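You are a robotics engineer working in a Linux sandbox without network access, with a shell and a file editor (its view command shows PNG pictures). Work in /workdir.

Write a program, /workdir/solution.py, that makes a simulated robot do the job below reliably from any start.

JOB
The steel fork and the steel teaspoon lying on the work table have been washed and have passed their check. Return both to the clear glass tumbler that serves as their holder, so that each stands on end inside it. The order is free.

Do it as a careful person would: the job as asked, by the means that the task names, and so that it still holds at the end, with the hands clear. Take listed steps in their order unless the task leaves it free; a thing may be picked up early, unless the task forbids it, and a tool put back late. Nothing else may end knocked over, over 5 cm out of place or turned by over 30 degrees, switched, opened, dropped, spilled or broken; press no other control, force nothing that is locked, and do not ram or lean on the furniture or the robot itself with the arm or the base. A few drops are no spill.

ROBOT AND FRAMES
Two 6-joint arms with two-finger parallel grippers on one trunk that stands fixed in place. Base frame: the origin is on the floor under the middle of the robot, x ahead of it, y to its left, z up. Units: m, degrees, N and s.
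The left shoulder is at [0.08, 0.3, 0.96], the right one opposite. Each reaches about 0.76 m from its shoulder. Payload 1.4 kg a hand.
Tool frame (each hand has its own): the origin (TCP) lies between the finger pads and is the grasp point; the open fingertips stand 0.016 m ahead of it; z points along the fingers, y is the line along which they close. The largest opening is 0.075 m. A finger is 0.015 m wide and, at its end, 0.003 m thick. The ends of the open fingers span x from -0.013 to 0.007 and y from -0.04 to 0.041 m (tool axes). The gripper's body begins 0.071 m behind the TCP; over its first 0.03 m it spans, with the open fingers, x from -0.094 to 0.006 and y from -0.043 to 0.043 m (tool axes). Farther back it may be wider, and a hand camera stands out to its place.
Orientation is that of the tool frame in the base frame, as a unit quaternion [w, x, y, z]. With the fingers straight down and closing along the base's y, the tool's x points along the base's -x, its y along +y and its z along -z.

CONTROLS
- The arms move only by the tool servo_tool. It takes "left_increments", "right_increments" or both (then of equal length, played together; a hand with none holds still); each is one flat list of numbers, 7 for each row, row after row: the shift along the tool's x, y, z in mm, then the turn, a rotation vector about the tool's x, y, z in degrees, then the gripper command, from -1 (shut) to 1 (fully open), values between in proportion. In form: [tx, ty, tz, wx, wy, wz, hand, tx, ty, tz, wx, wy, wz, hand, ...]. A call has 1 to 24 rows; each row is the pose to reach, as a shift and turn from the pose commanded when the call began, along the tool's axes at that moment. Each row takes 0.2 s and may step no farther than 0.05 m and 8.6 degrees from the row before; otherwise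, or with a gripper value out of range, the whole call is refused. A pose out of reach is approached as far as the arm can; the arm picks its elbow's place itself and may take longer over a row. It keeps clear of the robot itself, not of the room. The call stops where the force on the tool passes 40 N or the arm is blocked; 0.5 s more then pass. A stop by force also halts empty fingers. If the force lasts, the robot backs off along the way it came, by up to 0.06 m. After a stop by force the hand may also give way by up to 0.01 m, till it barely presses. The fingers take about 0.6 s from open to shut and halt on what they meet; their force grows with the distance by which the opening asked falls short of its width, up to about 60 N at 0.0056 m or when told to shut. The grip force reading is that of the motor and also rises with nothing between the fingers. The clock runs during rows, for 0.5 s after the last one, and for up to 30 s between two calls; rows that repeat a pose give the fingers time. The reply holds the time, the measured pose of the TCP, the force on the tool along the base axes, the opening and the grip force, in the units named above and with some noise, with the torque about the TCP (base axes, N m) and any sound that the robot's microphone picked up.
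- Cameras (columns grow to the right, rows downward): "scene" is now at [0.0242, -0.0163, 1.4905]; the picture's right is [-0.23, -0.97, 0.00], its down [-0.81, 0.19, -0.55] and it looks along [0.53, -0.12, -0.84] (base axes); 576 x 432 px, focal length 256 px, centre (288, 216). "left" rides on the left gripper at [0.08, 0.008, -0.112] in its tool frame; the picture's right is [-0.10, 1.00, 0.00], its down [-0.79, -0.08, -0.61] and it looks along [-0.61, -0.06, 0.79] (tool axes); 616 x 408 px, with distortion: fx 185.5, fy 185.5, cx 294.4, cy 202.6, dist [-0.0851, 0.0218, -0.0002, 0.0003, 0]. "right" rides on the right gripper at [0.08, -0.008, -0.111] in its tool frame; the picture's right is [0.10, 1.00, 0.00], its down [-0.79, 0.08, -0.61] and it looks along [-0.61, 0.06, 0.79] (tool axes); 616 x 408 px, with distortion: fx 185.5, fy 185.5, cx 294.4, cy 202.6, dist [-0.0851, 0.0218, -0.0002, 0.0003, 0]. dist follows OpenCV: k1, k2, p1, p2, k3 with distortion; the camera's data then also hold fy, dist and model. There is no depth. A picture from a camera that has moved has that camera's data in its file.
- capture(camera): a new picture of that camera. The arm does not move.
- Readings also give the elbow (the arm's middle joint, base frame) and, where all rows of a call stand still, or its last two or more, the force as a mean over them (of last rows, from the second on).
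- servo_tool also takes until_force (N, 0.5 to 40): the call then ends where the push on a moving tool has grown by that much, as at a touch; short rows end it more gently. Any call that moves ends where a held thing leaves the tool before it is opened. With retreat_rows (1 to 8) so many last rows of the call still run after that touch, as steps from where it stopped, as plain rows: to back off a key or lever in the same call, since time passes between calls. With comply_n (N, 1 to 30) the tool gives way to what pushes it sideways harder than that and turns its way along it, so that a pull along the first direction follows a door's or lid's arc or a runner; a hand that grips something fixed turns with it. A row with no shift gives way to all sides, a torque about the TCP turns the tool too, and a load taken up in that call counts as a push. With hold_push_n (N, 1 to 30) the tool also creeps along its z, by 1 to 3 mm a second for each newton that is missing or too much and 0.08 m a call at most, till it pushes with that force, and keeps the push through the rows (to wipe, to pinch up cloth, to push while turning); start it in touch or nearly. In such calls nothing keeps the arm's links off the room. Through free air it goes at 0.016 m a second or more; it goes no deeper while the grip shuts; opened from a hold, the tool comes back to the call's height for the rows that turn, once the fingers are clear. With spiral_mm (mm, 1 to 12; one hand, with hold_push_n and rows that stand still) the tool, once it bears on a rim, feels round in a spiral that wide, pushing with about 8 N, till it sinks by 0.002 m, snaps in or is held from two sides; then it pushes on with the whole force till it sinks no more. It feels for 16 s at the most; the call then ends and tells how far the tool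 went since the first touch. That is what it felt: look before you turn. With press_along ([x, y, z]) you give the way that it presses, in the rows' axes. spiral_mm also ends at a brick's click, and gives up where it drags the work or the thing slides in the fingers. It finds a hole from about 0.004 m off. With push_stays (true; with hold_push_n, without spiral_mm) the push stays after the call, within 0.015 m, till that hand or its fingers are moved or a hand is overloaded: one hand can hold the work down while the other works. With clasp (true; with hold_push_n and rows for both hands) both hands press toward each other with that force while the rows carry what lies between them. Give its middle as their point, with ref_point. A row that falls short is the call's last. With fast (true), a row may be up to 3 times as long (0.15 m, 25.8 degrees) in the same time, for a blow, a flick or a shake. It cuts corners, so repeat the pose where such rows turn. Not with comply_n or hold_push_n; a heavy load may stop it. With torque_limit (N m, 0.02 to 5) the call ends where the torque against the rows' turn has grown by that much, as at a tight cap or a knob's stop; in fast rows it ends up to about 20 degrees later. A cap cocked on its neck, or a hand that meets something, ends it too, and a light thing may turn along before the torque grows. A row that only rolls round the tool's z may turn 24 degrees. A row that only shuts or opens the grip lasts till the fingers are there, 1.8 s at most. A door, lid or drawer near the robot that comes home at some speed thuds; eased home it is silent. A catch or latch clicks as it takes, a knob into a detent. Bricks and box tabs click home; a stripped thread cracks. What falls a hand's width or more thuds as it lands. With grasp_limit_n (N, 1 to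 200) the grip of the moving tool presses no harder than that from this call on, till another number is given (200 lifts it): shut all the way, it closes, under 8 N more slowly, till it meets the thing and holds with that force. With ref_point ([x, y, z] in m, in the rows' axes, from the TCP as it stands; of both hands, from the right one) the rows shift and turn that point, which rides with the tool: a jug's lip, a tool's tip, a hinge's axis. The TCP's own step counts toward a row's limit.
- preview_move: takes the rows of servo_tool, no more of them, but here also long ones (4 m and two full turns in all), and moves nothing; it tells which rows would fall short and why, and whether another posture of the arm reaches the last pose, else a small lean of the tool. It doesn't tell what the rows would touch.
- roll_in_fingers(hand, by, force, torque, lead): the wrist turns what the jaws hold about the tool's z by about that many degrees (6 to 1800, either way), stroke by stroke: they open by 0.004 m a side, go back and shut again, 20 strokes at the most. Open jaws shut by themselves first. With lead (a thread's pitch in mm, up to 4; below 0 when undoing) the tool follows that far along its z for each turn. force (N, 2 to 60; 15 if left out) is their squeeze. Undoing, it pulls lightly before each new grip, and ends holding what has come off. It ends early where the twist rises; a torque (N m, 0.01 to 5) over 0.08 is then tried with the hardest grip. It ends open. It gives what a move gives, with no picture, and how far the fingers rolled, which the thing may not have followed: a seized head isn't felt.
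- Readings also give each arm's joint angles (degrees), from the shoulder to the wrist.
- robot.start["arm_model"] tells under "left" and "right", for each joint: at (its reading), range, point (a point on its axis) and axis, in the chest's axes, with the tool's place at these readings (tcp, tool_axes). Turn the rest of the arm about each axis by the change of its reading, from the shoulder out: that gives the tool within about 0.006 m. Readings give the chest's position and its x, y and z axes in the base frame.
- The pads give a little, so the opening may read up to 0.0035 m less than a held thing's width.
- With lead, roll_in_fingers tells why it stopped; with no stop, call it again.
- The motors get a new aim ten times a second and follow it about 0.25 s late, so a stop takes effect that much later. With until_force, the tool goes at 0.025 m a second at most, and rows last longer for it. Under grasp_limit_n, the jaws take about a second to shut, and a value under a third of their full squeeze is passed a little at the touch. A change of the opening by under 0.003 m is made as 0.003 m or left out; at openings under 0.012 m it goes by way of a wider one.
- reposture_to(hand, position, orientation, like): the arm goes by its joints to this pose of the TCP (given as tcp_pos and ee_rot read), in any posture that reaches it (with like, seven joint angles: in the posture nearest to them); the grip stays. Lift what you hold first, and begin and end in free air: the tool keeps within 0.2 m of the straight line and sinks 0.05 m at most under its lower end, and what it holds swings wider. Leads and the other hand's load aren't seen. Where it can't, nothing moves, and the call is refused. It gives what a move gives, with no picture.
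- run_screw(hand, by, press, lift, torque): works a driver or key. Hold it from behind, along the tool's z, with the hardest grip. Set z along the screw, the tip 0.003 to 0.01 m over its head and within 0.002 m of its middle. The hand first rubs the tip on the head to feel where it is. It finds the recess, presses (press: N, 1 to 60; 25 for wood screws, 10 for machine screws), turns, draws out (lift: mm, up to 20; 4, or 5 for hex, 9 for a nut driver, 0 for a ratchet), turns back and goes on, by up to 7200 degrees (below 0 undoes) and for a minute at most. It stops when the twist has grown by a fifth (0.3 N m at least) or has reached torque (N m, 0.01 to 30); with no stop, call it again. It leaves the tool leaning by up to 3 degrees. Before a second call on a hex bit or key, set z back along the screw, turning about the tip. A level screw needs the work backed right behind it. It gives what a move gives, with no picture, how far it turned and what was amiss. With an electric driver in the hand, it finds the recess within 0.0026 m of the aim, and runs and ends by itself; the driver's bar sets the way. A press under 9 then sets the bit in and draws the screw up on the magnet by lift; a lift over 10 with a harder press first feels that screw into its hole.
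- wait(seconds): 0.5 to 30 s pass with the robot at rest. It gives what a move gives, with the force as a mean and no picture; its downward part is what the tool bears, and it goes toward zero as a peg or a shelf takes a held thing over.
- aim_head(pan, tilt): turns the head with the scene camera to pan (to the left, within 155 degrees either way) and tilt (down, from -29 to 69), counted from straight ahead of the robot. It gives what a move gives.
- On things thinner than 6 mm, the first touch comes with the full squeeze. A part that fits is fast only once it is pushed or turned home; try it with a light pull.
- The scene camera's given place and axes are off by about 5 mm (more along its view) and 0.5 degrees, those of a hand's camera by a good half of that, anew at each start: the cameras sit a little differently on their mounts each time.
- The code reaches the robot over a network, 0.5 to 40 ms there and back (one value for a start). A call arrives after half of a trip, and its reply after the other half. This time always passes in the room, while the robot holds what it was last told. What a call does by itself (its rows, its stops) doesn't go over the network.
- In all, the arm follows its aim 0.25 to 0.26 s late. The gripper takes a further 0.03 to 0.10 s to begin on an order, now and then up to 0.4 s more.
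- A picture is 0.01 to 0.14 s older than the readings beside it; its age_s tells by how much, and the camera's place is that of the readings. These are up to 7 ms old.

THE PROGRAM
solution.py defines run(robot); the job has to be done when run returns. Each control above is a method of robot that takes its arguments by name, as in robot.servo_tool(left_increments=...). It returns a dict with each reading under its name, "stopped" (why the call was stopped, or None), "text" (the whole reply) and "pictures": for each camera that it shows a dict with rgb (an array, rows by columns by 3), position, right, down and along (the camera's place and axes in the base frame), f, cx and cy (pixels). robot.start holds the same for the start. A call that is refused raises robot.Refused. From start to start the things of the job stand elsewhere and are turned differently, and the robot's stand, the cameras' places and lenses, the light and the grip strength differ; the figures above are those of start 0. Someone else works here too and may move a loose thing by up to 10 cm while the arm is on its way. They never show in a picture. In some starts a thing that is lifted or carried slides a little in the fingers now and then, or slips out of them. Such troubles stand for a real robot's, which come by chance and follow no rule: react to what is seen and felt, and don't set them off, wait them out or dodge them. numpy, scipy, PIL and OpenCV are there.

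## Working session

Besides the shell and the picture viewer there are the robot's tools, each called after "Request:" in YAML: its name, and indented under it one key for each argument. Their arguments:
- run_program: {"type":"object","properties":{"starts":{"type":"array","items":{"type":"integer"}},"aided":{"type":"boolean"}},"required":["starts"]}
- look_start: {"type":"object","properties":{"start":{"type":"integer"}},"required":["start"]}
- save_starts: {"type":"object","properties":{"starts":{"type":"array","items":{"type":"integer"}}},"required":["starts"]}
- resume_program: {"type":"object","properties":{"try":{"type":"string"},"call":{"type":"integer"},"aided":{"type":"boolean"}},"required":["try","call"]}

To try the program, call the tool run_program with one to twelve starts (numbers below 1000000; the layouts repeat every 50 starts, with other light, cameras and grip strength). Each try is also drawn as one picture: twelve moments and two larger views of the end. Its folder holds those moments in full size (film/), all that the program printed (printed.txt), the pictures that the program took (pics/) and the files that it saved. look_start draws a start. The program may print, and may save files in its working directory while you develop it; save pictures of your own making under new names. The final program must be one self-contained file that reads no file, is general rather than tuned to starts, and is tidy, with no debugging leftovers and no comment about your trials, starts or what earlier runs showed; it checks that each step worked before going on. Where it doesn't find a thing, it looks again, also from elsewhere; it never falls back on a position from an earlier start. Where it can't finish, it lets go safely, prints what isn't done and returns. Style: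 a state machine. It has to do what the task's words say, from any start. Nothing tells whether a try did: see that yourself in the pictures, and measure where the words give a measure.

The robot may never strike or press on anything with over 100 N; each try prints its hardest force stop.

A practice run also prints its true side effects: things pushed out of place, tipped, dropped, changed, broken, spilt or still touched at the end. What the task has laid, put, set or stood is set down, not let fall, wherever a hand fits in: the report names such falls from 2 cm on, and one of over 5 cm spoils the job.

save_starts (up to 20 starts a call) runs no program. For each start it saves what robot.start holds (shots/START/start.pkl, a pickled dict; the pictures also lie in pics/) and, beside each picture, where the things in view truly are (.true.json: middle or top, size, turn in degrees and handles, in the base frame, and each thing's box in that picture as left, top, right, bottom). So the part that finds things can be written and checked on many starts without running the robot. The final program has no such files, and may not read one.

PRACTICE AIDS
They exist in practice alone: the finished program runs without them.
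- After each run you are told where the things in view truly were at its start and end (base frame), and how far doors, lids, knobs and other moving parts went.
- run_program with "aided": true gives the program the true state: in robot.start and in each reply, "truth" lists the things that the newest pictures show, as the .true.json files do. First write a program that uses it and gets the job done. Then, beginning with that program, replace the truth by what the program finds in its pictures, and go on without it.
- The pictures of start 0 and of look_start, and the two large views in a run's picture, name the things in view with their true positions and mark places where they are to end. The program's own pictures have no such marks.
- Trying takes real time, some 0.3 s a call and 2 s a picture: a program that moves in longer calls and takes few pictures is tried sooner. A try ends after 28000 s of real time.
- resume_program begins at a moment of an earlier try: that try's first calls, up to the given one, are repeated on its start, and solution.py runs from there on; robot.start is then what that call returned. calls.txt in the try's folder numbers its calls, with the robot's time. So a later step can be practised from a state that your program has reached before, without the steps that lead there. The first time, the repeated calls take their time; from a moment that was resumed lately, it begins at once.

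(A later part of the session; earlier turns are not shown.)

```bash
cd /workdir; for r in runs/022*; do echo "== $r"; grep -E "FLIP|flip gap|find_near|SETBACK|^release|^insert|grasp " $r/trace.txt | cut -c1-150; done
```

```text
== runs/022_start83
      grasp right z [-0.12  0.   -0.99] x [ 0.99  0.   -0.12] st 0.094 awk 0.0 lay None 0.0s
      find_near teaspoon -0.05 at [ 0.487 -0.172  0.925] hd -165 err [-16 -15  18] yaw -164.0 tilt 13 z [0.897, 0.918]
      find_near teaspoon/down -0.12 at [ 0.48  -0.175  0.915] hd -169 err [-23 -18   8] yaw -164.0 tilt 13 z [0.897, 0.918]
      find_near teaspoon/edge -0.09 at [ 0.495 -0.198  0.917] hd -159 err [ -8 -41  10] yaw -164.0 tilt 13 z [0.897, 0.918]
      find_near teaspoon/edge -0.08 at [ 0.491 -0.208  0.911] hd -142 err [-12 -51   4] yaw -164.0 tilt 13 z [0.897, 0.918]
  SETBACK Setback('the teaspoon is not where it was seen')
      grasp right z [-0.23  0.   -0.97] x [ 0.97  0.   -0.23] st 0.094 awk 0.1 lay None 0.0s
      find_near teaspoon 0.78 at [ 0.509 -0.152  0.906] hd -162 err [ 6  5 -1] yaw -164.0 tilt 13 z [0.897, 0.918]
      grasp right z [-0.34  0.   -0.94] x [ 0.94  0.   -0.34] st 0.094 awk 0.3 lay None 1.3s
      find_near teaspoon 0.74 at [ 0.509 -0.151  0.91 ] hd -162 err [6 6 3] yaw -164.0 tilt 13 z [0.897, 0.918]
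      find_near teaspoon 0.66 at [ 0.508 -0.153  0.91 ] hd -163 err [5 4 3] yaw -164.0 tilt 13 z [0.897, 0.918]
insert call 28 t 52 gap 1.6 true-model(ahead,left,up) [-1  0 -4] z [1.021, 1.135] tilt 94 lag -2 cost 5.1
release call 37 t 66 gap 1.6 true-model(ahead,left,up) [ 0  1 -5] z [0.91, 1.048] tilt 97 lag 3 
      grasp left z [-0.23  0.14 -0.96] x [ 0.97  0.03 -0.23] st 0.126 awk 0.3 lay None 0.0s
      find_near fork 0.72 at [0.534 0.185 0.899] hd -103 err [-29  -8 -12] yaw -102.0 tilt 0 z [0.9, 0.922]
      find_near fork 0.51 at [0.558 0.192 0.906] hd -101 err [-5 -1 -5] yaw -102.0 tilt 0 z [0.9, 0.922]
      find_near fork/down 0.22 at [0.552 0.181 0.901] hd -101 err [-11 -12 -10] yaw -102.0 tilt 0 z [0.9, 0.922]
      find_near fork/edge 0.32 at [0.554 0.195 0.901] hd -106 err [ -9   2 -10] yaw -102.0 tilt 0 z [0.9, 0.922]
      find_near fork/edge 0.16 at [0.544 0.168 0.901] hd -99 err [-19 -25 -10] yaw -102.0 tilt 0 z [0.9, 0.922]
      find_near fork 0.75 at [0.562 0.192 0.908] hd -102 err [-1 -1 -3] yaw -102.0 tilt 0 z [0.9, 0.922]
insert call 73 t 132 gap 2.4 true-model(ahead,left,up) [ -7 -15   1] z [1.009, 1.184] tilt 95 lag -12 cost 2.9
  SETBACK Setback('the left hand was stopped: stopped in row 6 (left hand): the arm was blocked; the commanded pose is now the measured one')
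      grasp left z [-0.23  0.14 -0.96] x [ 0.97  0.03 -0.23] st 0.126 awk 0.3 lay None 0.0s
      find_near fork 0.34 at [0.541 0.179 0.908] hd -103 err [-21 -11  -1] yaw -106.0 tilt 99 z [0.89, 0.928]
      find_near fork/down 0.28 at [0.54  0.178 0.906] hd -103 err [-22 -12  -3] yaw -106.0 tilt 99 z [0.89, 0.928]
      find_near fork/edge 0.62 at [0.543 0.19  0.895] hd -109 err [-19   0 -14] yaw -106.0 tilt 99 z [0.89, 0.928]
      find_near fork/edge 0.38 at [0.532 0.144 0.905] hd -101 err [-30 -46  -4] yaw -106.0 tilt 99 z [0.89, 0.928]
      find_near fork 0.42 at [0.557 0.19  0.907] hd -102 err [-5  0 -2] yaw -106.0 tilt 99 z [0.89, 0.928]
      find_near fork/down 0.16 at [0.563 0.2   0.902] hd -101 err [ 1 10 -7] yaw -106.0 tilt 99 z [0.89, 0.928]
      find_near fork/edge 0.49 at [0.558 0.186 0.901] hd -105 err [-4 -4 -8] yaw -106.0 tilt 99 z [0.89, 0.928]
      find_near fork/edge 0.30 at [0.566 0.202 0.901] hd -98 err [ 4 12 -8] yaw -106.0 tilt 99 z [0.89, 0.928]
      find_near fork 0.43 at [0.553 0.18  0.92 ] hd -101 err [ -8 -11  11] yaw -105.0 tilt 99 z [0.89, 0.928]
      find_near fork/down 0.35 at [0.554 0.183 0.916] hd -101 err [-7 -8  7] yaw -105.0 tilt 99 z [0.89, 0.928]
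      find_near fork/edge 0.66 at [0.553 0.187 0.916] hd -106 err [-8 -4  7] yaw -105.0 tilt 99 z [0.89, 0.928]
      find_near fork/edge 0.38 at [0.559 0.176 0.916] hd -95 err [ -2 -15   7] yaw -105.0 tilt 99 z [0.89, 0.928]
  SETBACK Setback('the fork is not in the fingers')
      grasp left z [-0.34  0.13 -0.93] x [ 0.94  0.05 -0.34] st 0.126 awk 0.5 lay None 1.4s
      find_near fork 0.39 at [0.544 0.184 0.911] hd -102 err [-17  -7   2] yaw -105.0 tilt 99 z [0.89, 0.928]
      find_near fork/down 0.35 at [0.544 0.182 0.909] hd -102 err [-17  -9   0] yaw -105.0 tilt 99 z [0.89, 0.928]
      find_near fork/edge 0.77 at [0.546 0.195 0.899] hd -107 err [-15   4 -10] yaw -105.0 tilt 99 z [0.89, 0.928]
      find_near fork/edge 0.44 at [0.549 0.185 0.906] hd -96 err [-12  -6  -3] yaw -105.0 tilt 99 z [0.89, 0.928]
      find_near fork 0.41 at [0.557 0.192 0.905] hd -101 err [-4  1 -4] yaw -105.0 tilt 99 z [0.89, 0.928]
      find_near fork/down 0.20 at [0.564 0.204 0.9  ] hd -99 err [ 3 13 -9] yaw -105.0 tilt 99 z [0.89, 0.928]
      find_near fork/edge 0.50 at [0.558 0.188 0.9  ] hd -103 err [-3 -3 -9] yaw -105.0 tilt 99 z [0.89, 0.928]
      find_near fork/edge 0.33 at [0.564 0.202 0.9  ] hd -96 err [ 3 11 -9] yaw -105.0 tilt 99 z [0.89, 0.928]
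      find_near fork 0.46 at [0.558 0.187 0.907] hd -100 err [-3 -4 -2] yaw -105.0 tilt 99 z [0.89, 0.928]
      find_near fork/down 0.26 at [0.562 0.208 0.904] hd -102 err [ 1 17 -5] yaw -105.0 tilt 99 z [0.89, 0.928]
      find_near fork/edge 0.60 at [0.56  0.199 0.902] hd -105 err [-1  8 -7] yaw -105.0 tilt 99 z [0.89, 0.928]
      find_near fork/edge 0.33 at [0.565 0.202 0.901] hd -96 err [ 4 11 -8] yaw -105.0 tilt 99 z [0.89, 0.928]
      find_near fork 0.54 at [0.559 0.201 0.907] hd -102 err [-2 10 -2] yaw -105.0 tilt 99 z [0.89, 0.928]
      find_near fork/down 0.33 at [0.562 0.199 0.903] hd -99 err [ 1  8 -6] yaw -105.0 tilt 99 z [0.89, 0.928]
      find_near fork/edge 0.53 at [0.559 0.199 0.904] hd -105 err [-2  8 -5] yaw -105.0 tilt 99 z [0.89, 0.928]
      find_near fork/edge 0.33 at [0.564 0.194 0.902] hd -95 err [ 3  3 -7] yaw -105.0 tilt 99 z [0.89, 0.928]
insert call 159 t 290 gap 2.4 true-model(ahead,left,up) [-16 -18  -8] z [1.019, 1.179] tilt 94 lag -10 cost 8.4
  SETBACK Setback('the fork met something on its way down')
      grasp left z [-0.12  0.14 -0.98] x [ 0.99  0.02 -0.12] st 0.126 awk 0.2 lay None 1.3s
      find_near fork 0.36 at [0.535 0.181 0.906] hd -106 err [-25  -8  -3] yaw -110.0 tilt 99 z [0.89, 0.928]
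      find_near fork/down 0.31 at [0.534 0.178 0.907] hd -106 err [-26 -11  -2] yaw -110.0 tilt 99 z [0.89, 0.928]
      find_near fork/edge 0.71 at [0.536 0.188 0.898] hd -111 err [-24  -1 -11] yaw -110.0 tilt 99 z [0.89, 0.928]
      find_near fork/edge 0.42 at [0.54  0.18  0.902] hd -100 err [-20  -9  -7] yaw -110.0 tilt 99 z [0.89, 0.928]
      find_near fork 0.29 at [0.559 0.199 0.908] hd -107 err [-1 10 -1] yaw -110.0 tilt 99 z [0.89, 0.928]
      find_near fork/down 0.12 at [0.549 0.168 0.902] hd -117 err [-11 -21  -7] yaw -110.0 tilt 99 z [0.89, 0.928]
      find_near fork/edge 0.31 at [0.555 0.185 0.905] hd -107 err [-5 -4 -4] yaw -110.0 tilt 99 z [0.89, 0.928]
      find_near fork/edge 0.17 at [0.548 0.166 0.902] hd -117 err [-12 -23  -7] yaw -110.0 tilt 99 z [0.89, 0.928]
  SETBACK Setback('the fork is not where it was seen')
      grasp left z [-0.34  0.13 -0.93] x [ 0.94  0.05 -0.34] st 0.126 awk 0.5 lay None 1.3s
      find_near fork 0.34 at [0.546 0.181 0.916] hd -106 err [-14  -8   7] yaw -110.0 tilt 99 z [0.89, 0.928]
      find_near fork/down 0.25 at [0.546 0.18  0.91 ] hd -107 err [-14  -9   1] yaw -110.0 tilt 99 z [0.89, 0.928]
      find_near fork/edge 0.62 at [0.546 0.187 0.912] hd -112 err [-14  -2   3] yaw -110.0 tilt 99 z [0.89, 0.928]
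      find_near fork/edge 0.43 at [0.551 0.178 0.907] hd -100 err [ -9 -11  -2] yaw -110.0 tilt 99 z [0.89, 0.928]
      find_near fork 0.40 at [0.561 0.198 0.905] hd -108 err [ 1  9 -4] yaw -110.0 tilt 99 z [0.89, 0.928]
      find_near fork/down 0.23 at [0.549 0.153 0.9  ] hd -112 err [-11 -36  -9] yaw -110.0 tilt 99 z [0.89, 0.928]
      find_near fork/edge 0.40 at [0.553 0.179 0.901] hd -116 err [ -7 -10  -8] yaw -110.0 tilt 99 z [0.89, 0.928]
      find_near fork/edge 0.23 at [0.564 0.2   0.9  ] hd -101 err [ 4 11 -9] yaw -110.0 tilt 99 z [0.89, 0.928]
      find_near fork 0.32 at [0.558 0.188 0.907] hd -107 err [-2 -1 -2] yaw -110.0 tilt 99 z [0.89, 0.928]
      find_near fork/down 0.24 at [0.568 0.219 0.902] hd -109 err [ 8 30 -7] yaw -110.0 tilt 99 z [0.89, 0.928]
      find_near fork/edge 0.53 at [0.559 0.197 0.904] hd -110 err [-1  8 -5] yaw -110.0 tilt 99 z [0.89, 0.928]
      find_near fork/edge 0.39 at [0.565 0.196 0.902] hd -100 err [ 5  7 -7] yaw -110.0 tilt 99 z [0.89, 0.928]
insert call 223 t 411 gap 2.4 true-model(ahead,left,up) [-17 -16  -8] z [1.012, 1.172] tilt 94 lag -15 cost 5.1
  SETBACK Setback('the left hand was stopped: stopped in row 8 (left hand): the arm was blocked; the commanded pose is now the measured one')
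      grasp left z [-0.34  0.13 -0.93] x [ 0.94  0.05 -0.34] st 0.126 awk 0.5 lay None 1.4s
      find_near fork 0.30 at [0.543 0.181 0.902] hd -110 err [-18  -4  -7] yaw -113.0 tilt 99 z [0.89, 0.928]
      find_near fork/down 0.28 at [0.539 0.175 0.901] hd -110 err [-22 -10  -8] yaw -113.0 tilt 99 z [0.89, 0.928]
      find_near fork/edge 0.56 at [0.543 0.186 0.896] hd -115 err [-18   1 -13] yaw -113.0 tilt 99 z [0.89, 0.928]
      find_near fork/edge 0.35 at [0.544 0.173 0.9  ] hd -105 err [-17 -12  -9] yaw -113.0 tilt 99 z [0.89, 0.928]
      find_near fork 0.35 at [0.561 0.191 0.903] hd -114 err [ 0  6 -6] yaw -113.0 tilt 99 z [0.89, 0.928]
      find_near fork/down 0.23 at [0.547 0.147 0.9  ] hd -117 err [-14 -38  -9] yaw -113.0 tilt 99 z [0.89, 0.928]
      find_near fork/edge 0.35 at [0.554 0.178 0.902] hd -118 err [-7 -7 -7] yaw -113.0 tilt 99 z [0.89, 0.928]
      find_near fork/edge 0.15 at [0.547 0.164 0.9  ] hd -122 err [-14 -21  -9] yaw -113.0 tilt 99 z [0.89, 0.928]
  SETBACK Setback('the fork is not where it was seen')
      grasp left z [-0.12  0.14 -0.98] x [ 0.99  0.02 -0.12] st 0.126 awk 0.2 lay None 1.4s
      find_near fork 0.25 at [0.53  0.176 0.903] hd -108 err [-29 -10  -6] yaw -111.0 tilt 99 z [0.89, 0.928]
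      find_near fork/down 0.22 at [0.531 0.177 0.899] hd -108 err [-28  -9 -10] yaw -111.0 tilt 99 z [0.89, 0.928]
      find_near fork/edge 0.53 at [0.532 0.186 0.894] hd -113 err [-27   0 -15] yaw -111.0 tilt 99 z [0.89, 0.928]
      find_near fork/edge 0.37 at [0.517 0.138 0.904] hd -106 err [-42 -48  -5] yaw -111.0 tilt 99 z [0.89, 0.928]
      find_near fork 0.27 at [0.556 0.195 0.909] hd -107 err [-3  9  0] yaw -111.0 tilt 99 z [0.89, 0.928]
      find_near fork/down 0.05 at [0.559 0.189 0.904] hd -104 err [ 0  3 -5] yaw -111.0 tilt 99 z [0.89, 0.928]
      find_near fork/edge 0.30 at [0.554 0.181 0.901] hd -107 err [-5 -5 -8] yaw -111.0 tilt 99 z [0.89, 0.928]
      find_near fork/edge 0.10 at [0.56  0.214 0.906] hd -107 err [ 1 28 -3] yaw -111.0 tilt 99 z [0.89, 0.928]
  SETBACK Setback('the fork is not where it was seen')
      grasp left z [ 0.    0.17 -0.98] x [1. 0. 0.] st 0.102 awk 0.3 lay (array([0.43, 0.  , 0.9 ]), -105) 1.4s
      find_near fork 0.39 at [0.548 0.185 0.906] hd -108 err [-11  -1  -3] yaw -111.0 tilt 99 z [0.89, 0.928]
      find_near fork/down 0.31 at [0.548 0.185 0.902] hd -108 err [-11  -1  -7] yaw -111.0 tilt 99 z [0.89, 0.928]
      find_near fork/edge 0.69 at [0.547 0.186 0.903] hd -112 err [-12   0  -6] yaw -111.0 tilt 99 z [0.89, 0.928]
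      find_near fork/edge 0.41 at [0.551 0.185 0.905] hd -102 err [-8 -1 -4] yaw -111.0 tilt 99 z [0.89, 0.928]
      find_near fork 0.37 at [0.556 0.188 0.908] hd -107 err [-3  2 -1] yaw -111.0 tilt 99 z [0.89, 0.928]
      find_near fork/down 0.26 at [0.56  0.195 0.906] hd -112 err [ 1  9 -3] yaw -111.0 tilt 99 z [0.89, 0.928]
      find_near fork/edge 0.50 at [0.555 0.189 0.906] hd -113 err [-4  3 -3] yaw -111.0 tilt 99 z [0.89, 0.928]
      find_near fork/edge 0.23 at [0.562 0.188 0.904] hd -101 err [ 3  2 -5] yaw -111.0 tilt 99 z [0.89, 0.928]
      find_near fork 0.31 at [0.557 0.188 0.91 ] hd -108 err [-2  2  1] yaw -111.0 tilt 99 z [0.89, 0.928]
      find_near fork/down 0.17 at [0.558 0.187 0.908] hd -106 err [-1  1 -1] yaw -111.0 tilt 99 z [0.89, 0.928]
      find_near fork/edge 0.50 at [0.557 0.183 0.905] hd -110 err [-2 -3 -4] yaw -111.0 tilt 99 z [0.89, 0.928]
      find_near fork/edge 0.33 at [0.563 0.188 0.906] hd -102 err [ 4  2 -3] yaw -111.0 tilt 99 z [0.89, 0.928]
      grasp right z [-0.34  0.   -0.94] x [ 0.94  0.   -0.34] st 0.126 awk 0.3 lay None 0.0s
      find_near fork 0.19 at [ 0.416 -0.035  0.902] hd -113 err [-19 -25  -7] yaw -108.0 tilt 99 z [0.89, 0.928]
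      find_near fork/down 0.16 at [ 0.415 -0.037  0.905] hd -113 err [-20 -27  -4] yaw -108.0 tilt 99 z [0.89, 0.928]
      find_near fork/edge 0.53 at [0.432 0.005 0.914] hd -108 err [-3 15  5] yaw -108.0 tilt 99 z [0.89, 0.928]
      find_near fork/edge 0.40 at [ 0.421 -0.031  0.895] hd -107 err [-14 -21 -14] yaw -108.0 tilt 99 z [0.89, 0.928]
      find_near fork 0.25 at [ 0.431 -0.003  0.917] hd -104 err [-4  7  8] yaw -108.0 tilt 99 z [0.89, 0.928]
      find_near fork/down 0.26 at [0.433 0.001 0.913] hd -103 err [-2 11  4] yaw -108.0 tilt 99 z [0.89, 0.928]
      find_near fork/edge 0.64 at [0.432 0.008 0.914] hd -108 err [-3 18  5] yaw -108.0 tilt 99 z [0.89, 0.928]
      find_near fork/edge 0.29 at [ 0.436 -0.003  0.913] hd -96 err [1 7 4] yaw -108.0 tilt 99 z [0.89, 0.928]
insert call 335 t 652 gap 2.4 true-model(ahead,left,up) [  2  -5 -11] z [0.976, 1.128] tilt 94 lag -21 cost 0.6
release call 345 t 667 gap 2.4 true-model(ahead,left,up) [ 6 -8 -8] z [0.912, 1.11] tilt 95 lag 9 
== runs/022_start95
FLIP fork -3
      find_near fork 0.61 at [0.495 0.105 0.906] hd 55 err [ 4 -4 -5] yaw 59.0 tilt 0 z [0.9, 0.922]
      find_near fork 0.48 at [0.501 0.106 0.911] hd 56 err [10 -3  0] yaw 59.0 tilt 0 z [0.9, 0.922]
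      find_near fork/down 0.43 at [0.504 0.104 0.909] hd 53 err [13 -5 -2] yaw 59.0 tilt 0 z [0.9, 0.922]
      find_near fork/edge 0.38 at [0.487 0.11  0.908] hd 60 err [-4  1 -3] yaw 59.0 tilt 0 z [0.9, 0.922]
      find_near fork/edge 0.48 at [0.492 0.095 0.908] hd 55 err [  1 -14  -3] yaw 59.0 tilt 0 z [0.9, 0.922]
flip gap 0.0023
      grasp right z [-0.12  0.   -0.99] x [ 0.99  0.   -0.12] st 0.094 awk 0.0 lay None 0.0s
      find_near teaspoon 0.72 at [ 0.349 -0.113  0.904] hd -166 err [ 2 -2 -3] yaw -162.0 tilt 0 z [0.9, 0.914]
      find_near teaspoon 0.53 at [ 0.351 -0.116  0.906] hd -166 err [ 4 -5 -1] yaw -162.0 tilt 0 z [0.9, 0.914]
      find_near teaspoon/down 0.53 at [ 0.354 -0.114  0.906] hd -168 err [ 7 -3 -1] yaw -162.0 tilt 0 z [0.9, 0.914]
      find_near teaspoon/edge 0.45 at [ 0.368 -0.103  0.908] hd -165 err [21  8  1] yaw -162.0 tilt 0 z [0.9, 0.914]
      find_near teaspoon/edge 0.45 at [ 0.358 -0.118  0.907] hd -158 err [11 -7  0] yaw -162.0 tilt 0 z [0.9, 0.914]
insert call 45 t 78 gap 6.8 true-model(ahead,left,up) [ 6  3 -1] z [1.041, 1.163] tilt 53 lag 6 cost 0.4
release call 54 t 90 gap 6.8 true-model(ahead,left,up) [ 5  4 -1] z [0.911, 1.051] tilt 74 lag 10 
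      grasp left z [-0.23  0.   -0.97] x [ 0.97  0.   -0.23] st 0.126 awk 0.1 lay None 0.0s
      find_near fork 0.34 at [0.481 0.115 0.911] hd 62 err [2 5 2] yaw 69.0 tilt 99 z [0.89, 0.928]
      find_near fork/down 0.34 at [0.481 0.114 0.91 ] hd 62 err [2 4 1] yaw 69.0 tilt 99 z [0.89, 0.928]
      find_near fork/edge 0.50 at [0.489 0.121 0.907] hd 55 err [10 11 -2] yaw 69.0 tilt 99 z [0.89, 0.928]
      find_near fork/edge 0.80 at [0.477 0.111 0.906] hd 68 err [-2  1 -3] yaw 69.0 tilt 99 z [0.89, 0.928]
      grasp left z [-0.01 -0.14 -0.99] x [ 1.   -0.   -0.01] st 0.126 awk 0.2 lay None 0.0s
      find_near fork 0.38 at [0.484 0.117 0.91 ] hd 65 err [5 7 1] yaw 69.0 tilt 99 z [0.89, 0.928]
      find_near fork/down 0.36 at [0.483 0.113 0.903] hd 64 err [ 4  3 -6] yaw 69.0 tilt 99 z [0.89, 0.928]
      find_near fork/edge 0.47 at [0.489 0.118 0.909] hd 57 err [10  8  0] yaw 69.0 tilt 99 z [0.89, 0.928]
      find_near fork/edge 0.83 at [0.481 0.114 0.902] hd 68 err [ 2  4 -7] yaw 69.0 tilt 99 z [0.89, 0.928]
      find_near fork 0.37 at [0.485 0.119 0.913] hd 61 err [6 9 4] yaw 69.0 tilt 99 z [0.89, 0.928]
      find_near fork/down 0.33 at [0.484 0.119 0.909] hd 61 err [5 9 0] yaw 69.0 tilt 99 z [0.89, 0.928]
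      find_near fork/edge 0.42 at [0.491 0.121 0.909] hd 57 err [12 11  0] yaw 69.0 tilt 99 z [0.89, 0.928]
      find_near fork/edge 0.72 at [0.481 0.116 0.908] hd 68 err [ 2  6 -1] yaw 69.0 tilt 99 z [0.89, 0.928]
      find_near fork 0.36 at [0.484 0.118 0.913] hd 61 err [5 8 4] yaw 69.0 tilt 99 z [0.89, 0.928]
      find_near fork/down 0.33 at [0.484 0.117 0.909] hd 61 err [5 7 0] yaw 69.0 tilt 99 z [0.89, 0.928]
      find_near fork/edge 0.44 at [0.49  0.119 0.909] hd 55 err [11  9  0] yaw 69.0 tilt 99 z [0.89, 0.928]
      find_near fork/edge 0.78 at [0.479 0.111 0.908] hd 67 err [ 0  1 -1] yaw 69.0 tilt 99 z [0.89, 0.928]
insert call 85 t 152 gap 2.7 true-model(ahead,left,up) [-1  0 -4] z [0.999, 1.181] tilt 95 lag -6 cost 1.9
release call 95 t 168 gap 2.7 true-model(ahead,left,up) [-1  4 -3] z [0.912, 1.109] tilt 96 lag 11 
== runs/022_start96
FLIP fork -3
      find_near fork 0.87 at [0.428 0.205 0.915] hd 152 err [2 1 4] yaw 151.0 tilt 0 z [0.9, 0.922]
      find_near fork 0.76 at [0.426 0.207 0.916] hd 151 err [0 3 5] yaw 151.0 tilt 0 z [0.9, 0.922]
flip gap 0.002
      grasp right z [-0.34  0.   -0.94] x [ 0.94  0.   -0.34] st 0.078 awk 0.3 lay (array([ 0.46, -0.21,  0.9 ]), -150) 1.3s
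      find_near teaspoon 0.83 at [ 0.542 -0.15   0.911] hd -152 err [0 2 4] yaw -150.0 tilt 0 z [0.9, 0.914]
      find_near teaspoon 0.85 at [ 0.542 -0.149  0.91 ] hd -149 err [0 3 3] yaw -150.0 tilt 0 z [0.9, 0.914]
      grasp right z [-0.12  0.   -0.99] x [ 0.99  0.   -0.12] st 0.094 awk 0.0 lay None 0.0s
      find_near teaspoon 0.79 at [ 0.458 -0.208  0.908] hd -152 err [-1  1  1] yaw -151.0 tilt 5 z [0.899, 0.915]
      find_near teaspoon 0.78 at [ 0.458 -0.208  0.908] hd -152 err [-1  1  1] yaw -151.0 tilt 5 z [0.899, 0.915]
  SETBACK Setback('the right hand was stopped: stopped in row 8 (right hand): the held thing left the tool; the commanded pose is now the measured one
      grasp right z [-0.64  0.13 -0.75] x [ 0.77  0.11 -0.63] st 0.078 awk 1.6 lay (array([ 0.43, -0.15,  0.9 ]), -120) 1.4s
      find_near teaspoon 0.82 at [ 0.614 -0.031  0.911] hd -122 err [-1  4  4] yaw -124.0 tilt 13 z [0.897, 0.918]
      find_near teaspoon 0.81 at [ 0.617 -0.028  0.914] hd -123 err [2 7 7] yaw -124.0 tilt 13 z [0.897, 0.918]
      grasp right z [-0.12  0.   -0.99] x [ 0.99  0.   -0.12] st 0.094 awk 0.0 lay None 0.0s
      find_near teaspoon 0.81 at [ 0.426 -0.151  0.908] hd -145 err [1 3 1] yaw -144.0 tilt 0 z [0.9, 0.914]
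      find_near teaspoon 0.76 at [ 0.425 -0.152  0.909] hd -144 err [0 2 2] yaw -144.0 tilt 0 z [0.9, 0.914]
insert call 96 t 161 gap 6.5 true-model(ahead,left,up) [-10  -6   2] z [1.032, 1.157] tilt 55 lag 2 cost 0.5
release call 105 t 174 gap 6.5 true-model(ahead,left,up) [-10  -3   5] z [0.917, 1.057] tilt 76 lag 7 
      grasp left z [-0.23  0.   -0.97] x [ 0.97  0.   -0.23] st 0.126 awk 0.1 lay None 0.0s
      find_near fork 0.83 at [0.428 0.203 0.915] hd 152 err [-5  7  4] yaw 151.0 tilt 0 z [0.9, 0.922]
      find_near fork 0.86 at [0.432 0.201 0.911] hd 152 err [-1  5  0] yaw 151.0 tilt 0 z [0.9, 0.922]
insert call 127 t 212 gap 7.5 true-model(ahead,left,up) [-2 -1  4] z [1.022, 1.189] tilt 52 lag 1 cost 1.5
release call 136 t 225 gap 7.5 true-model(ahead,left,up) [-6  1  3] z [0.908, 1.104] tilt 77 lag 2 
== runs/022_start97
      grasp right z [-0.64  0.   -0.77] x [ 0.77  0.   -0.64] st 0.078 awk 1.3 lay (array([0.43, 0.15, 0.9 ]), -150) 1.5s
      find_near teaspoon 0.83 at [ 0.602 -0.072  0.903] hd -161 err [ 9 -3 -4] yaw -165.0 tilt 0 z [0.9, 0.914]
      find_near teaspoon 0.70 at [ 0.606 -0.072  0.904] hd -161 err [13 -3 -3] yaw -165.0 tilt 0 z [0.9, 0.914]
      grasp left z [-0.12  0.   -0.99] x [ 0.99  0.   -0.12] st 0.094 awk 0.0 lay None 0.0s
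      find_near teaspoon 0.74 at [0.422 0.145 0.905] hd -152 err [ 1 -3 -2] yaw -156.0 tilt 13 z [0.897, 0.918]
      find_near teaspoon 0.64 at [0.423 0.149 0.907] hd -152 err [2 1 0] yaw -156.0 tilt 13 z [0.897, 0.918]
insert call 43 t 71 gap 6.4 true-model(ahead,left,up) [ 2 -2 -4] z [1.024, 1.15] tilt 57 lag -1 cost 0.6
release call 52 t 84 gap 6.4 true-model(ahead,left,up) [ 1 -3 -4] z [0.909, 1.049] tilt 76 lag 4 
      grasp left z [-0.34  0.   -0.94] x [ 0.94  0.   -0.34] st 0.126 awk 0.3 lay None 0.0s
      find_near fork 0.70 at [0.492 0.061 0.909] hd -159 err [ 6 -4 -2] yaw -159.0 tilt 0 z [0.9, 0.922]
      grasp left z [-0.34  0.13 -0.93] x [ 0.94  0.05 -0.34] st 0.126 awk 0.5 lay None 0.0s
      find_near fork 0.59 at [0.487 0.063 0.915] hd -158 err [ 1 -2  4] yaw -159.0 tilt 0 z [0.9, 0.922]
      find_near fork 0.68 at [0.483 0.063 0.914] hd -157 err [-3 -2  3] yaw -159.0 tilt 0 z [0.9, 0.922]
insert call 73 t 125 gap 7.8 true-model(ahead,left,up) [ 8 -3 -1] z [1.008, 1.16] tilt 44 lag -0 cost 0.5
release call 82 t 138 gap 7.6 true-model(ahead,left,up) [ 5 -5  2] z [0.907, 1.103] tilt 76 lag 4 
== runs/022_start98
      grasp right z [ 0.34  0.16 -0.93] x [-0.94  0.06 -0.34] st 0.078 awk 0.8 lay (array([ 0.43, -0.15,  0.9 ]), -60) 1.3s
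      find_near teaspoon 0.79 at [ 0.562 -0.105  0.9  ] hd 3 err [ 7  0 -7] yaw 3.0 tilt 0 z [0.9, 0.914]
      find_near teaspoon 0.67 at [ 0.56  -0.107  0.905] hd 5 err [ 5 -2 -2] yaw 3.0 tilt 0 z [0.9, 0.914]
      grasp right z [-0.12  0.   -0.99] x [ 0.99  0.   -0.12] st 0.094 awk 0.0 lay None 0.0s
      find_near teaspoon 0.86 at [ 0.424 -0.14   0.903] hd -62 err [-3  3 -4] yaw -61.0 tilt 5 z [0.899, 0.915]
      find_near teaspoon 0.80 at [ 0.427 -0.141  0.903] hd -62 err [ 0  2 -4] yaw -61.0 tilt 5 z [0.899, 0.915]
insert call 44 t 77 gap 6.8 true-model(ahead,left,up) [ 7  4 -3] z [1.025, 1.16] tilt 67 lag -5 cost 2.8
release call 53 t 91 gap 6.8 true-model(ahead,left,up) [ 7  2 -3] z [0.912, 1.052] tilt 82 lag 2 
      grasp left z [-0.34  0.   -0.94] x [ 0.94  0.   -0.34] st 0.126 awk 0.3 lay None 0.0s
      find_near fork 0.94 at [0.483 0.061 0.913] hd 132 err [1 1 2] yaw 135.0 tilt 0 z [0.9, 0.922]
      find_near fork 0.79 at [0.482 0.064 0.913] hd 132 err [0 4 2] yaw 135.0 tilt 0 z [0.9, 0.922]
insert call 73 t 133 gap 7.9 true-model(ahead,left,up) [ 1 -2  4] z [1.01, 1.173] tilt 49 lag -4 cost 1.8
release call 82 t 148 gap 7.9 true-model(ahead,left,up) [-1 -3  4] z [0.913, 1.11] tilt 79 lag -3 
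== runs/022_start99
      grasp right z [ 0.1   0.   -0.99] x [0.99 0.   0.1 ] st 0.094 awk 0.0 lay None 0.0s
      find_near teaspoon 0.84 at [ 0.459 -0.171  0.901] hd -43 err [-7  3 -6] yaw -39.0 tilt 0 z [0.9, 0.914]
      find_near teaspoon 0.80 at [ 0.457 -0.171  0.907] hd -43 err [-9  3  0] yaw -39.0 tilt 0 z [0.9, 0.914]
  SETBACK Setback('the right hand was stopped: stopped in row 8 (right hand): the held thing left the tool; the commanded pose is now the measured one
      grasp right z [-0.12  0.14 -0.98] x [ 0.99  0.02 -0.12] st 0.094 awk 0.2 lay None 0.0s
      find_near teaspoon 0.84 at [ 0.485 -0.084  0.904] hd -62 err [-9  9 -3] yaw -58.0 tilt 18 z [0.896, 0.919]
      find_near teaspoon 0.73 at [ 0.486 -0.087  0.908] hd -62 err [-8  6  1] yaw -58.0 tilt 18 z [0.896, 0.919]
insert call 47 t 77 gap 6.7 true-model(ahead,left,up) [  4   5 -13] z [1.015, 1.134] tilt 52 lag -4 cost 0.1
release call 57 t 92 gap 6.9 true-model(ahead,left,up) [ 5  7 -8] z [0.91, 1.05] tilt 78 lag 8 
      grasp left z [ 0.17  0.   -0.98] x [-0.98  0.   -0.17] st 0.102 awk 0.3 lay (array([0.49, 0.36, 0.9 ]), 75) 0.9s
      find_near fork 0.67 at [0.551 0.341 0.923] hd 21 err [27  8 12] yaw 21.0 tilt 0 z [0.9, 0.922]
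      grasp left z [ 0.34  0.   -0.94] x [-0.94  0.   -0.34] st 0.102 awk 0.5 lay (array([0.49, 0.36, 0.9 ]), 75) 0.9s
      find_near fork 0.76 at [0.536 0.338 0.916] hd 21 err [12  5  5] yaw 21.0 tilt 0 z [0.9, 0.922]
      find_near fork 0.74 at [0.53  0.338 0.918] hd 21 err [6 5 7] yaw 21.0 tilt 0 z [0.9, 0.922]
  SETBACK Setback('the left hand was stopped: stopped in row 5 (left hand): the held thing left the tool; the commanded pose is now the measured one')
      grasp left z [ 0.17  0.   -0.98] x [-0.98  0.   -0.17] st 0.102 awk 0.3 lay (array([0.49, 0.33, 0.9 ]), 75) 1.0s
      find_near fork 0.76 at [0.516 0.333 0.916] hd 32 err [12  9  5] yaw 32.0 tilt 0 z [0.9, 0.922]
      find_near fork 0.77 at [0.512 0.33  0.915] hd 32 err [8 6 4] yaw 32.0 tilt 0 z [0.9, 0.922]
      grasp left z [-0.01  0.   -1.  ] x [ 1.    0.   -0.01] st 0.126 awk 0.0 lay None 0.0s
      find_near fork 0.70 at [0.492 0.315 0.913] hd 75 err [ 6 -5  2] yaw 75.0 tilt 0 z [0.9, 0.922]
      find_near fork 0.83 at [0.488 0.314 0.917] hd 74 err [ 2 -6  6] yaw 75.0 tilt 0 z [0.9, 0.922]
  SETBACK Setback('the left hand was stopped: stopped in row 9 (left hand): the held thing left the tool; the commanded pose is now the measured one')
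      grasp left z [-0.23  0.   -0.97] x [ 0.97  0.   -0.23] st 0.126 awk 0.1 lay None 0.0s
      find_near fork 0.84 at [0.48  0.257 0.916] hd 103 err [ 8 -2  5] yaw 103.0 tilt 0 z [0.9, 0.922]
      find_near fork 0.82 at [0.478 0.256 0.917] hd 103 err [ 6 -3  6] yaw 103.0 tilt 0 z [0.9, 0.922]
insert call 125 t 221 gap 7.7 true-model(ahead,left,up) [ 2  3 -5] z [0.998, 1.13] tilt 36 lag -2 cost 1.4
release call 134 t 234 gap 7.7 true-model(ahead,left,up) [-1  0  0] z [0.909, 1.105] tilt 82 lag 5 
```

```bash
cd /workdir; cat dev/ins.py; grep -n -A12 "^sight call" runs/022_start83/trace.txt | sed -n 14,75p | cut -c1-170; sed -n 68,86p runs/022_start83/calls_log.txt | cut -c1-250; ls runs/022_start83/pics | grep png | tr '\n' ' '
```

```text
import sys,pickle,numpy as np
np.set_printoptions(precision=3,suppress=True,linewidth=200)
run=sys.argv[1]; a,b=int(sys.argv[2]),int(sys.argv[3])
L=[x for x in pickle.load(open(run+'/log.pkl','rb')) if x[0]!='mark']; T={}
sys.path.insert(0,'dev'); from m import *
def spine(t,sh):
    c=np.array(t['centre']); yaw=t['yaw']*DEG; d=unit(c-t['handles'][0]); return c,d
for n,(k,kw,r) in enumerate(L):
    for t in r.get('truth',[]):
        if 'centre' in t: T[t['name']]=t
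        elif t['name']=='tumbler': T['floor']=t
    if a<=n<=b and k=='servo_tool':
        h='left' if 'left_increments' in kw else 'right'; g=np.array(T['floor']['top']); w,x,y,z=r[h+'_ee_rot']; R=Rotation.from_quat([x,y,z,w]).as_matrix()
        inc=np.array(kw[h+'_increments'][-7:]); 
        s=f"{n} {h[0]} d {(R@inc[:3]).round()} q {np.array(r[h+'_joint angles'])[[1,3,4]]} rows {len(kw[h+'_increments'])//7} tcp {((r[h+'_tcp_pos']-g)*1000).round()} pitch {-np.arcsin(R[2,2])/DEG:.0f} F {np.array(r[h+'_wrist_force']).round()} w {r[h+'_width']*1000:.1f} g {g[:2]}"
        for nm in('teaspoon','fork'):
            t=T[nm]; c=np.array(t['centre']); d=unit(c-t['handles'][0])
            if c[2]>0.94: s+=f" | {nm[0]} c {((c-g)*1000).round()} tilt {t['tilt']} z {t['foot_top_z']}"
        print(s)
--
69:sight call 68 t 124 gap 2.4  
70-    look left call 70 
71-      sight_rim 0.45 give [ 1.4 -5.7  0.8] glass [ 14 -11]
72-    look scene call 71 
73-      find_rim 0.22 [-17   0]
74-      find_rim 0.40 [126 -32]
75-    look left call 73 
76-      sight_rim 0.66 give [ 5.2 -6.2  1.6] glass [  5 -23]
77-insert call 73 t 132 gap 2.4 true-model(ahead,left,up) [ -7 -15   1] z [1.009, 1.184] tilt 95 lag -12 cost 2.9
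78-    look scene call 78 true-model(ahead,left,up) [-10 -11   4] z [1.015, 1.211] tilt 95 lag -19
79-      find_rim 0.66 [-15  -4]
80-      find_rim 0.66 [-15  -4]
81-   !! 81 stopped in row 6 (left hand): the arm was blocked; the commanded pose is now the measured one None []
--
143:sight call 154 t 283 gap 2.4  
144-    look left call 156 
145-      sight_rim 0.28 give [ 1.8 -8.4  1.8] glass [-4 -6]
146-    look scene call 157 
147-      find_rim 0.44 [-15   0]
148-      find_rim 0.51 [-21 -15]
149-    look left call 159 
150-      sight_rim 0.66 give [ 4.9 -5.5  1.6] glass [  6 -24]
151-insert call 159 t 290 gap 2.4 true-model(ahead,left,up) [-16 -18  -8] z [1.019, 1.179] tilt 94 lag -10 cost 8.4
152-    look scene call 162 true-model(ahead,left,up) [-12 -13  -3] z [1.016, 1.213] tilt 95 lag -4
153-      find_rim 0.68 [-14  -2]
154-      find_rim 0.68 [-14  -2]
155-  SETBACK Setback('the fork met something on its way down')
--
206:sight call 218 t 403 gap 2.4  
207-    look left call 220 
208-      sight_rim 0.38 give [ 1.9 -6.6  2. ] glass [-2 -6]
209-    look scene call 221 
210-      find_rim 0.32 [-15  -4]
211-      find_rim 0.39 [-31 -15]
212-    look left call 223 
213-      sight_rim 0.61 give [ 5.3 -5.7  2.8] glass [  5 -22]
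214-insert call 223 t 411 gap 2.4 true-model(ahead,left,up) [-17 -16  -8] z [1.012, 1.172] tilt 94 lag -15 cost 5.1
215-    look scene call 226 true-model(ahead,left,up) [-11 -12  -3] z [1.016, 1.213] tilt 95 lag -5
216-      find_rim 0.67 [-14  -1]
217-      find_rim 0.67 [-14  -1]
218-   !! 229 stopped in row 8 (left hand): the arm was blocked; the commanded pose is now the measured one None []
--
344:sight call 333 t 649 gap 2.4  
345-    look right call 335 
346-      sight_rim 0.62 give [0.2 4.  1.2] glass [-5 -3]
347-insert call 335 t 652 gap 2.4 true-model(ahead,left,up) [  2  -5 -11] z [0.976, 1.128] tilt 94 lag -21 cost 0.6
348-    look scene call 338 true-model(ahead,left,up) [ 7 -5 -9] z [1.011, 1.208] tilt 95 lag -4
349-      find_rim 0.92 [-16  -2]
350-      find_rim 0.92 [-16  -2]
351-release call 345 t 667 gap 2.4 true-model(ahead,left,up) [ 6 -8 -8] z [0.912, 1.11] tilt 95 lag 9 
352-survey call 349 t 677   
353-    look scene call 353 
354-      find_rim 0.78 [-15  -4]
355-      find_standing teaspoon 0.32 at [ 0.735 -0.01   0.971] hd -138 err [-10  -4  -1] yaw -133.0 tilt 71 z [0.904, 1.04]
356-      find_standing fork 0.29 at [0.736 0.001 0.993] hd -75 err [-7  2 -1] yaw -74.0 tilt 61 z [0.903, 1.086]
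68 left 12 124.2 [0.5625, 0.2182, 0.9456] [3.5, -1.3, 1.5] 0.0024 31.2 None [] [('f', [0.555, 0.195, 0.938], -108.0, 75, [0.917, 0.96]), ('t', [0.761, -0.023, 0.968], -168.0, 57, [0.904, 1.031])] [0.749, -0.029, 0.912]
69 left 24 129.8 [0.6036, -0.0647, 1.1143] [-8.2, 5.5, -4.7] 0.0024 30.5 None [] [('f', [0.586, -0.07, 1.111], 135.0, 95, [1.023, 1.199]), ('t', [0.761, -0.023, 0.968], -168.0, 57, [0.904, 1.031])] [0.749, -0.029, 0.912]
70 capture {'camera': 'left'}
71 capture {'camera': 'scene'}
72 left 7 132.1 [0.6832, 0.0892, 1.101] [9.5, -4.1, 3.1] 0.0024 30.6 None [] [('f', [0.664, 0.083, 1.097], 154.0, 95, [1.009, 1.184]), ('t', [0.761, -0.023, 0.968], -168.0, 57, [0.904, 1.031])] [0.749, -0.029, 0.912]
73 capture {'camera': 'left'}
74 left 10 134.8 [0.7369, -0.0226, 1.1257] [0.1, 0.0, 0.7] 0.0024 30.6 None [] [('f', [0.716, -0.025, 1.14], 24.0, 95, [1.041, 1.239]), ('t', [0.761, -0.023, 0.968], -168.0, 57, [0.904, 1.031])] [0.749, -0.029, 0.912]
75 left 2 135.8 [0.7375, -0.0252, 1.1148] [6.3, -2.7, 1.3] 0.0024 30.7 None [] [('f', [0.716, -0.028, 1.118], 35.0, 95, [1.02, 1.217]), ('t', [0.761, -0.023, 0.968], -168.0, 57, [0.904, 1.031])] [0.749, -0.029, 0.912]
76 left 2 136.7 [0.7377, -0.0269, 1.1129] [-3.7, 2.8, -0.9] 0.0024 30.7 None [] [('f', [0.716, -0.029, 1.117], 38.0, 95, [1.018, 1.215]), ('t', [0.761, -0.023, 0.968], -168.0, 57, [0.904, 1.031])] [0.749, -0.029, 0.912]
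77 left 2 137.6 [0.7381, -0.0286, 1.1102] [-1.1, 0.3, -2.1] 0.0024 30.8 None [] [('f', [0.716, -0.031, 1.113], 48.0, 95, [1.015, 1.211]), ('t', [0.761, -0.023, 0.968], -168.0, 57, [0.904, 1.031])] [0.749, -0.029, 0.912]
78 capture {'camera': 'scene'}
79 left 6 139.4 [0.7339, -0.0254, 1.1045] [6.7, -3.0, -0.1] 0.0024 31.1 None [] [('f', [0.714, -0.03, 1.108], 46.0, 95, [1.01, 1.207]), ('t', [0.761, -0.023, 0.968], -168.0, 57, [0.904, 1.031])] [0.749, -0.029, 0.912]
80 left 6 141.2 [0.734, -0.0251, 1.0867] [-5.3, 2.7, 1.2] 0.0024 30.3 None [] [('f', [0.714, -0.03, 1.092], 33.0, 95, [0.993, 1.19]), ('t', [0.761, -0.023, 0.968], -168.0, 57, [0.904, 1.031])] [0.749, -0.029, 0.912]
81 left 6 143.5 [0.7384, -0.0285, 1.0864] [1.1, -0.4, 0.4] 0.0024 30.7 stopped in row 6 (left hand): the arm was blocked; the commanded pose is now the measured one [] [('f', [0.718, -0.032, 1.092], 27.0, 95, [0.993, 1.19]), ('t', [0.761, -0.023, 0.9
82 left 4 144.8 [0.7348, -0.0266, 1.0852] [7.3, -3.3, 0.3] 0.0024 31.0 None [] [('f', [0.715, -0.031, 1.091], 24.0, 95, [0.992, 1.189]), ('t', [0.761, -0.023, 0.968], -168.0, 57, [0.904, 1.031])] [0.749, -0.029, 0.912]
83 left 5 146.4 [0.7349, -0.0266, 1.0925] [-0.4, 1.0, -2.7] 0.0024 31.1 None [] [('f', [0.715, -0.031, 1.096], 58.0, 95, [0.997, 1.194]), ('t', [0.761, -0.023, 0.968], -168.0, 57, [0.904, 1.031])] [0.749, -0.029, 0.912]
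84 left 5 147.9 [0.738, -0.0291, 1.1045] [1.4, -0.5, -2.4] 0.0024 31.1 None [] [('f', [0.716, -0.032, 1.107], 56.0, 95, [1.009, 1.205]), ('t', [0.761, -0.023, 0.968], -168.0, 57, [0.904, 1.031])] [0.749, -0.029, 0.912]
85 left 23 153.1 [0.5587, 0.2174, 0.9549] [1.8, -0.9, 2.5] 0.0024 30.9 None [] [('f', [0.557, 0.192, 0.955], -109.0, 74, [0.935, 0.974]), ('t', [0.761, -0.023, 0.968], -168.0, 57, [0.904, 1.031])] [0.749, -0.029, 0.912]
86 left 12 156.0 [0.5588, 0.2171, 0.9275] [-0.1, 0.0, 0.5] 0.0024 30.1 None [] [('f', [0.556, 0.192, 0.922], -108.0, 75, [0.902, 0.941]), ('t', [0.761, -0.023, 0.968], -168.0, 57, [0.904, 1.031])] [0.749, -0.029, 0.912]
000_left.png 000_right.png 000_scene.png 007_scene.png 010_scene.png 013_right.png 017_scene.png 020_right.png 022_right.png 030_right.png 035_right.png 039_scene.png 056_scene.png 059_left.png 069_left.png 082_left.png 088_left.png 089_scene.png 091_left.png 097_scene.png 116_scene.png 118_left.png 128_left.png 137_left.png 144_scene.png 146_left.png 156_left.png 168_left.png 180_left.png 185_left.png 186_scene.png 188_left.png 191_scene.png 208_scene.png 210_left.png 220_left.png 224_scene.png 226_left.png 236_left.png 249_left.png 253_left.png 254_scene.png 256_left.png 259_scene.png 278_scene.png 280_left.png 289_left.png 294_scene.png 296_left.png 304_left.png 309_scene.png 311_left.png 314_right.png 317_left.png 321_right.png 324_scene.png 326_left.png 335_left.png 348_left.png 362_scene.png 365_right.png 370_right.png 374_right.png 378_scene.png 393_scene.png 
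```

```bash
cd /workdir; python dev/ins.py runs/022_start83 72 84; python - <<'E'
import cv2,numpy as np
d='runs/022_start83/pics/'
a=[cv2.imread(d+f) for f in('088_left.png','091_left.png')]
s=cv2.imread(d+'097_scene.png')[60:196,190:395]; s2=cv2.imread(d+'089_scene.png')[60:196,190:395]
b=[cv2.resize(x,(616,408),interpolation=cv2.INTER_CUBIC) for x in(s2,s)]
cv2.imwrite('dev/v.png',np.vstack([np.hstack(a),np.hstack(b)]))
E
```

```text
72 l d [ 21. 178.   2.] q [47.  36.4 27.6] rows 7 tcp [-66. 118. 189.] pitch 21 F [10. -4.  3.] w 2.4 g [ 0.749 -0.029] | t c [12.  6. 56.] tilt 57 z [0.904, 1.031] | f c [-85. 112. 185.] tilt 95 z [1.009, 1.184]
74 l d [  12. -115.   57.] q [ 63.4  36.9 -28.3] rows 10 tcp [-12.   6. 214.] pitch -18 F [0. 0. 1.] w 2.4 g [ 0.749 -0.029] | t c [12.  6. 56.] tilt 57 z [0.904, 1.031] | f c [-33.   4. 228.] tilt 95 z [1.041, 1.239]
75 l d [-0. -3. -5.] q [ 63.9  38.  -29.5] rows 2 tcp [-11.   4. 203.] pitch -18 F [ 6. -3.  1.] w 2.4 g [ 0.749 -0.029] | t c [12.  6. 56.] tilt 57 z [0.904, 1.031] | f c [-33.   1. 206.] tilt 95 z [1.02, 1.217]
76 l d [-1. -1.  6.] q [ 64.2  37.4 -28.8] rows 2 tcp [-11.   2. 201.] pitch -17 F [-4.  3. -1.] w 2.4 g [ 0.749 -0.029] | t c [12.  6. 56.] tilt 57 z [0.904, 1.031] | f c [-33.   0. 205.] tilt 95 z [1.018, 1.215]
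77 l d [-1.  1.  8.] q [ 64.6  36.4 -27.2] rows 2 tcp [-11.   0. 198.] pitch -16 F [-1.  0. -2.] w 2.4 g [ 0.749 -0.029] | t c [12.  6. 56.] tilt 57 z [0.904, 1.031] | f c [-33.  -2. 201.] tilt 95 z [1.015, 1.211]
79 l d [ -2.   3. -10.] q [ 62.1  42.8 -31.2] rows 6 tcp [-15.   4. 192.] pitch -16 F [ 7. -3. -0.] w 2.4 g [ 0.749 -0.029] | t c [12.  6. 56.] tilt 57 z [0.904, 1.031] | f c [-35.  -1. 196.] tilt 95 z [1.01, 1.207]
80 l d [  2.  -0. -36.] q [ 62.9  46.5 -37.1] rows 6 tcp [-15.   4. 175.] pitch -18 F [-5.  3.  1.] w 2.4 g [ 0.749 -0.029] | t c [12.  6. 56.] tilt 57 z [0.904, 1.031] | f c [-35.  -1. 180.] tilt 95 z [0.993, 1.19]
81 l d [  9.  -4. -40.] q [ 65.5  42.4 -36.6] rows 6 tcp [-11.   1. 174.] pitch -19 F [ 1. -0.  0.] w 2.4 g [ 0.749 -0.029] | t c [12.  6. 56.] tilt 57 z [0.904, 1.031] | f c [-31.  -3. 180.] tilt 95 z [0.993, 1.19]
82 l d [-4.  2. -4.] q [ 64.   45.9 -38.9] rows 4 tcp [-14.   2. 173.] pitch -19 F [ 7. -3.  0.] w 2.4 g [ 0.749 -0.029] | t c [12.  6. 56.] tilt 57 z [0.904, 1.031] | f c [-34.  -2. 179.] tilt 95 z [0.992, 1.189]
83 l d [-1. -0. 36.] q [ 62.6  43.5 -31.4] rows 5 tcp [-14.   2. 180.] pitch -15 F [-0.  1. -3.] w 2.4 g [ 0.749 -0.029] | t c [12.  6. 56.] tilt 57 z [0.904, 1.031] | f c [-34.  -2. 184.] tilt 95 z [0.997, 1.194]
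84 l d [ 2. -3. 10.] q [ 64.6  37.1 -27.1] rows 5 tcp [-11.  -0. 192.] pitch -16 F [ 1. -0. -2.] w 2.4 g [ 0.749 -0.029] | t c [12.  6. 56.] tilt 57 z [0.904, 1.031] | f c [-33.  -3. 195.] tilt 95 z [1.009, 1.205]
```

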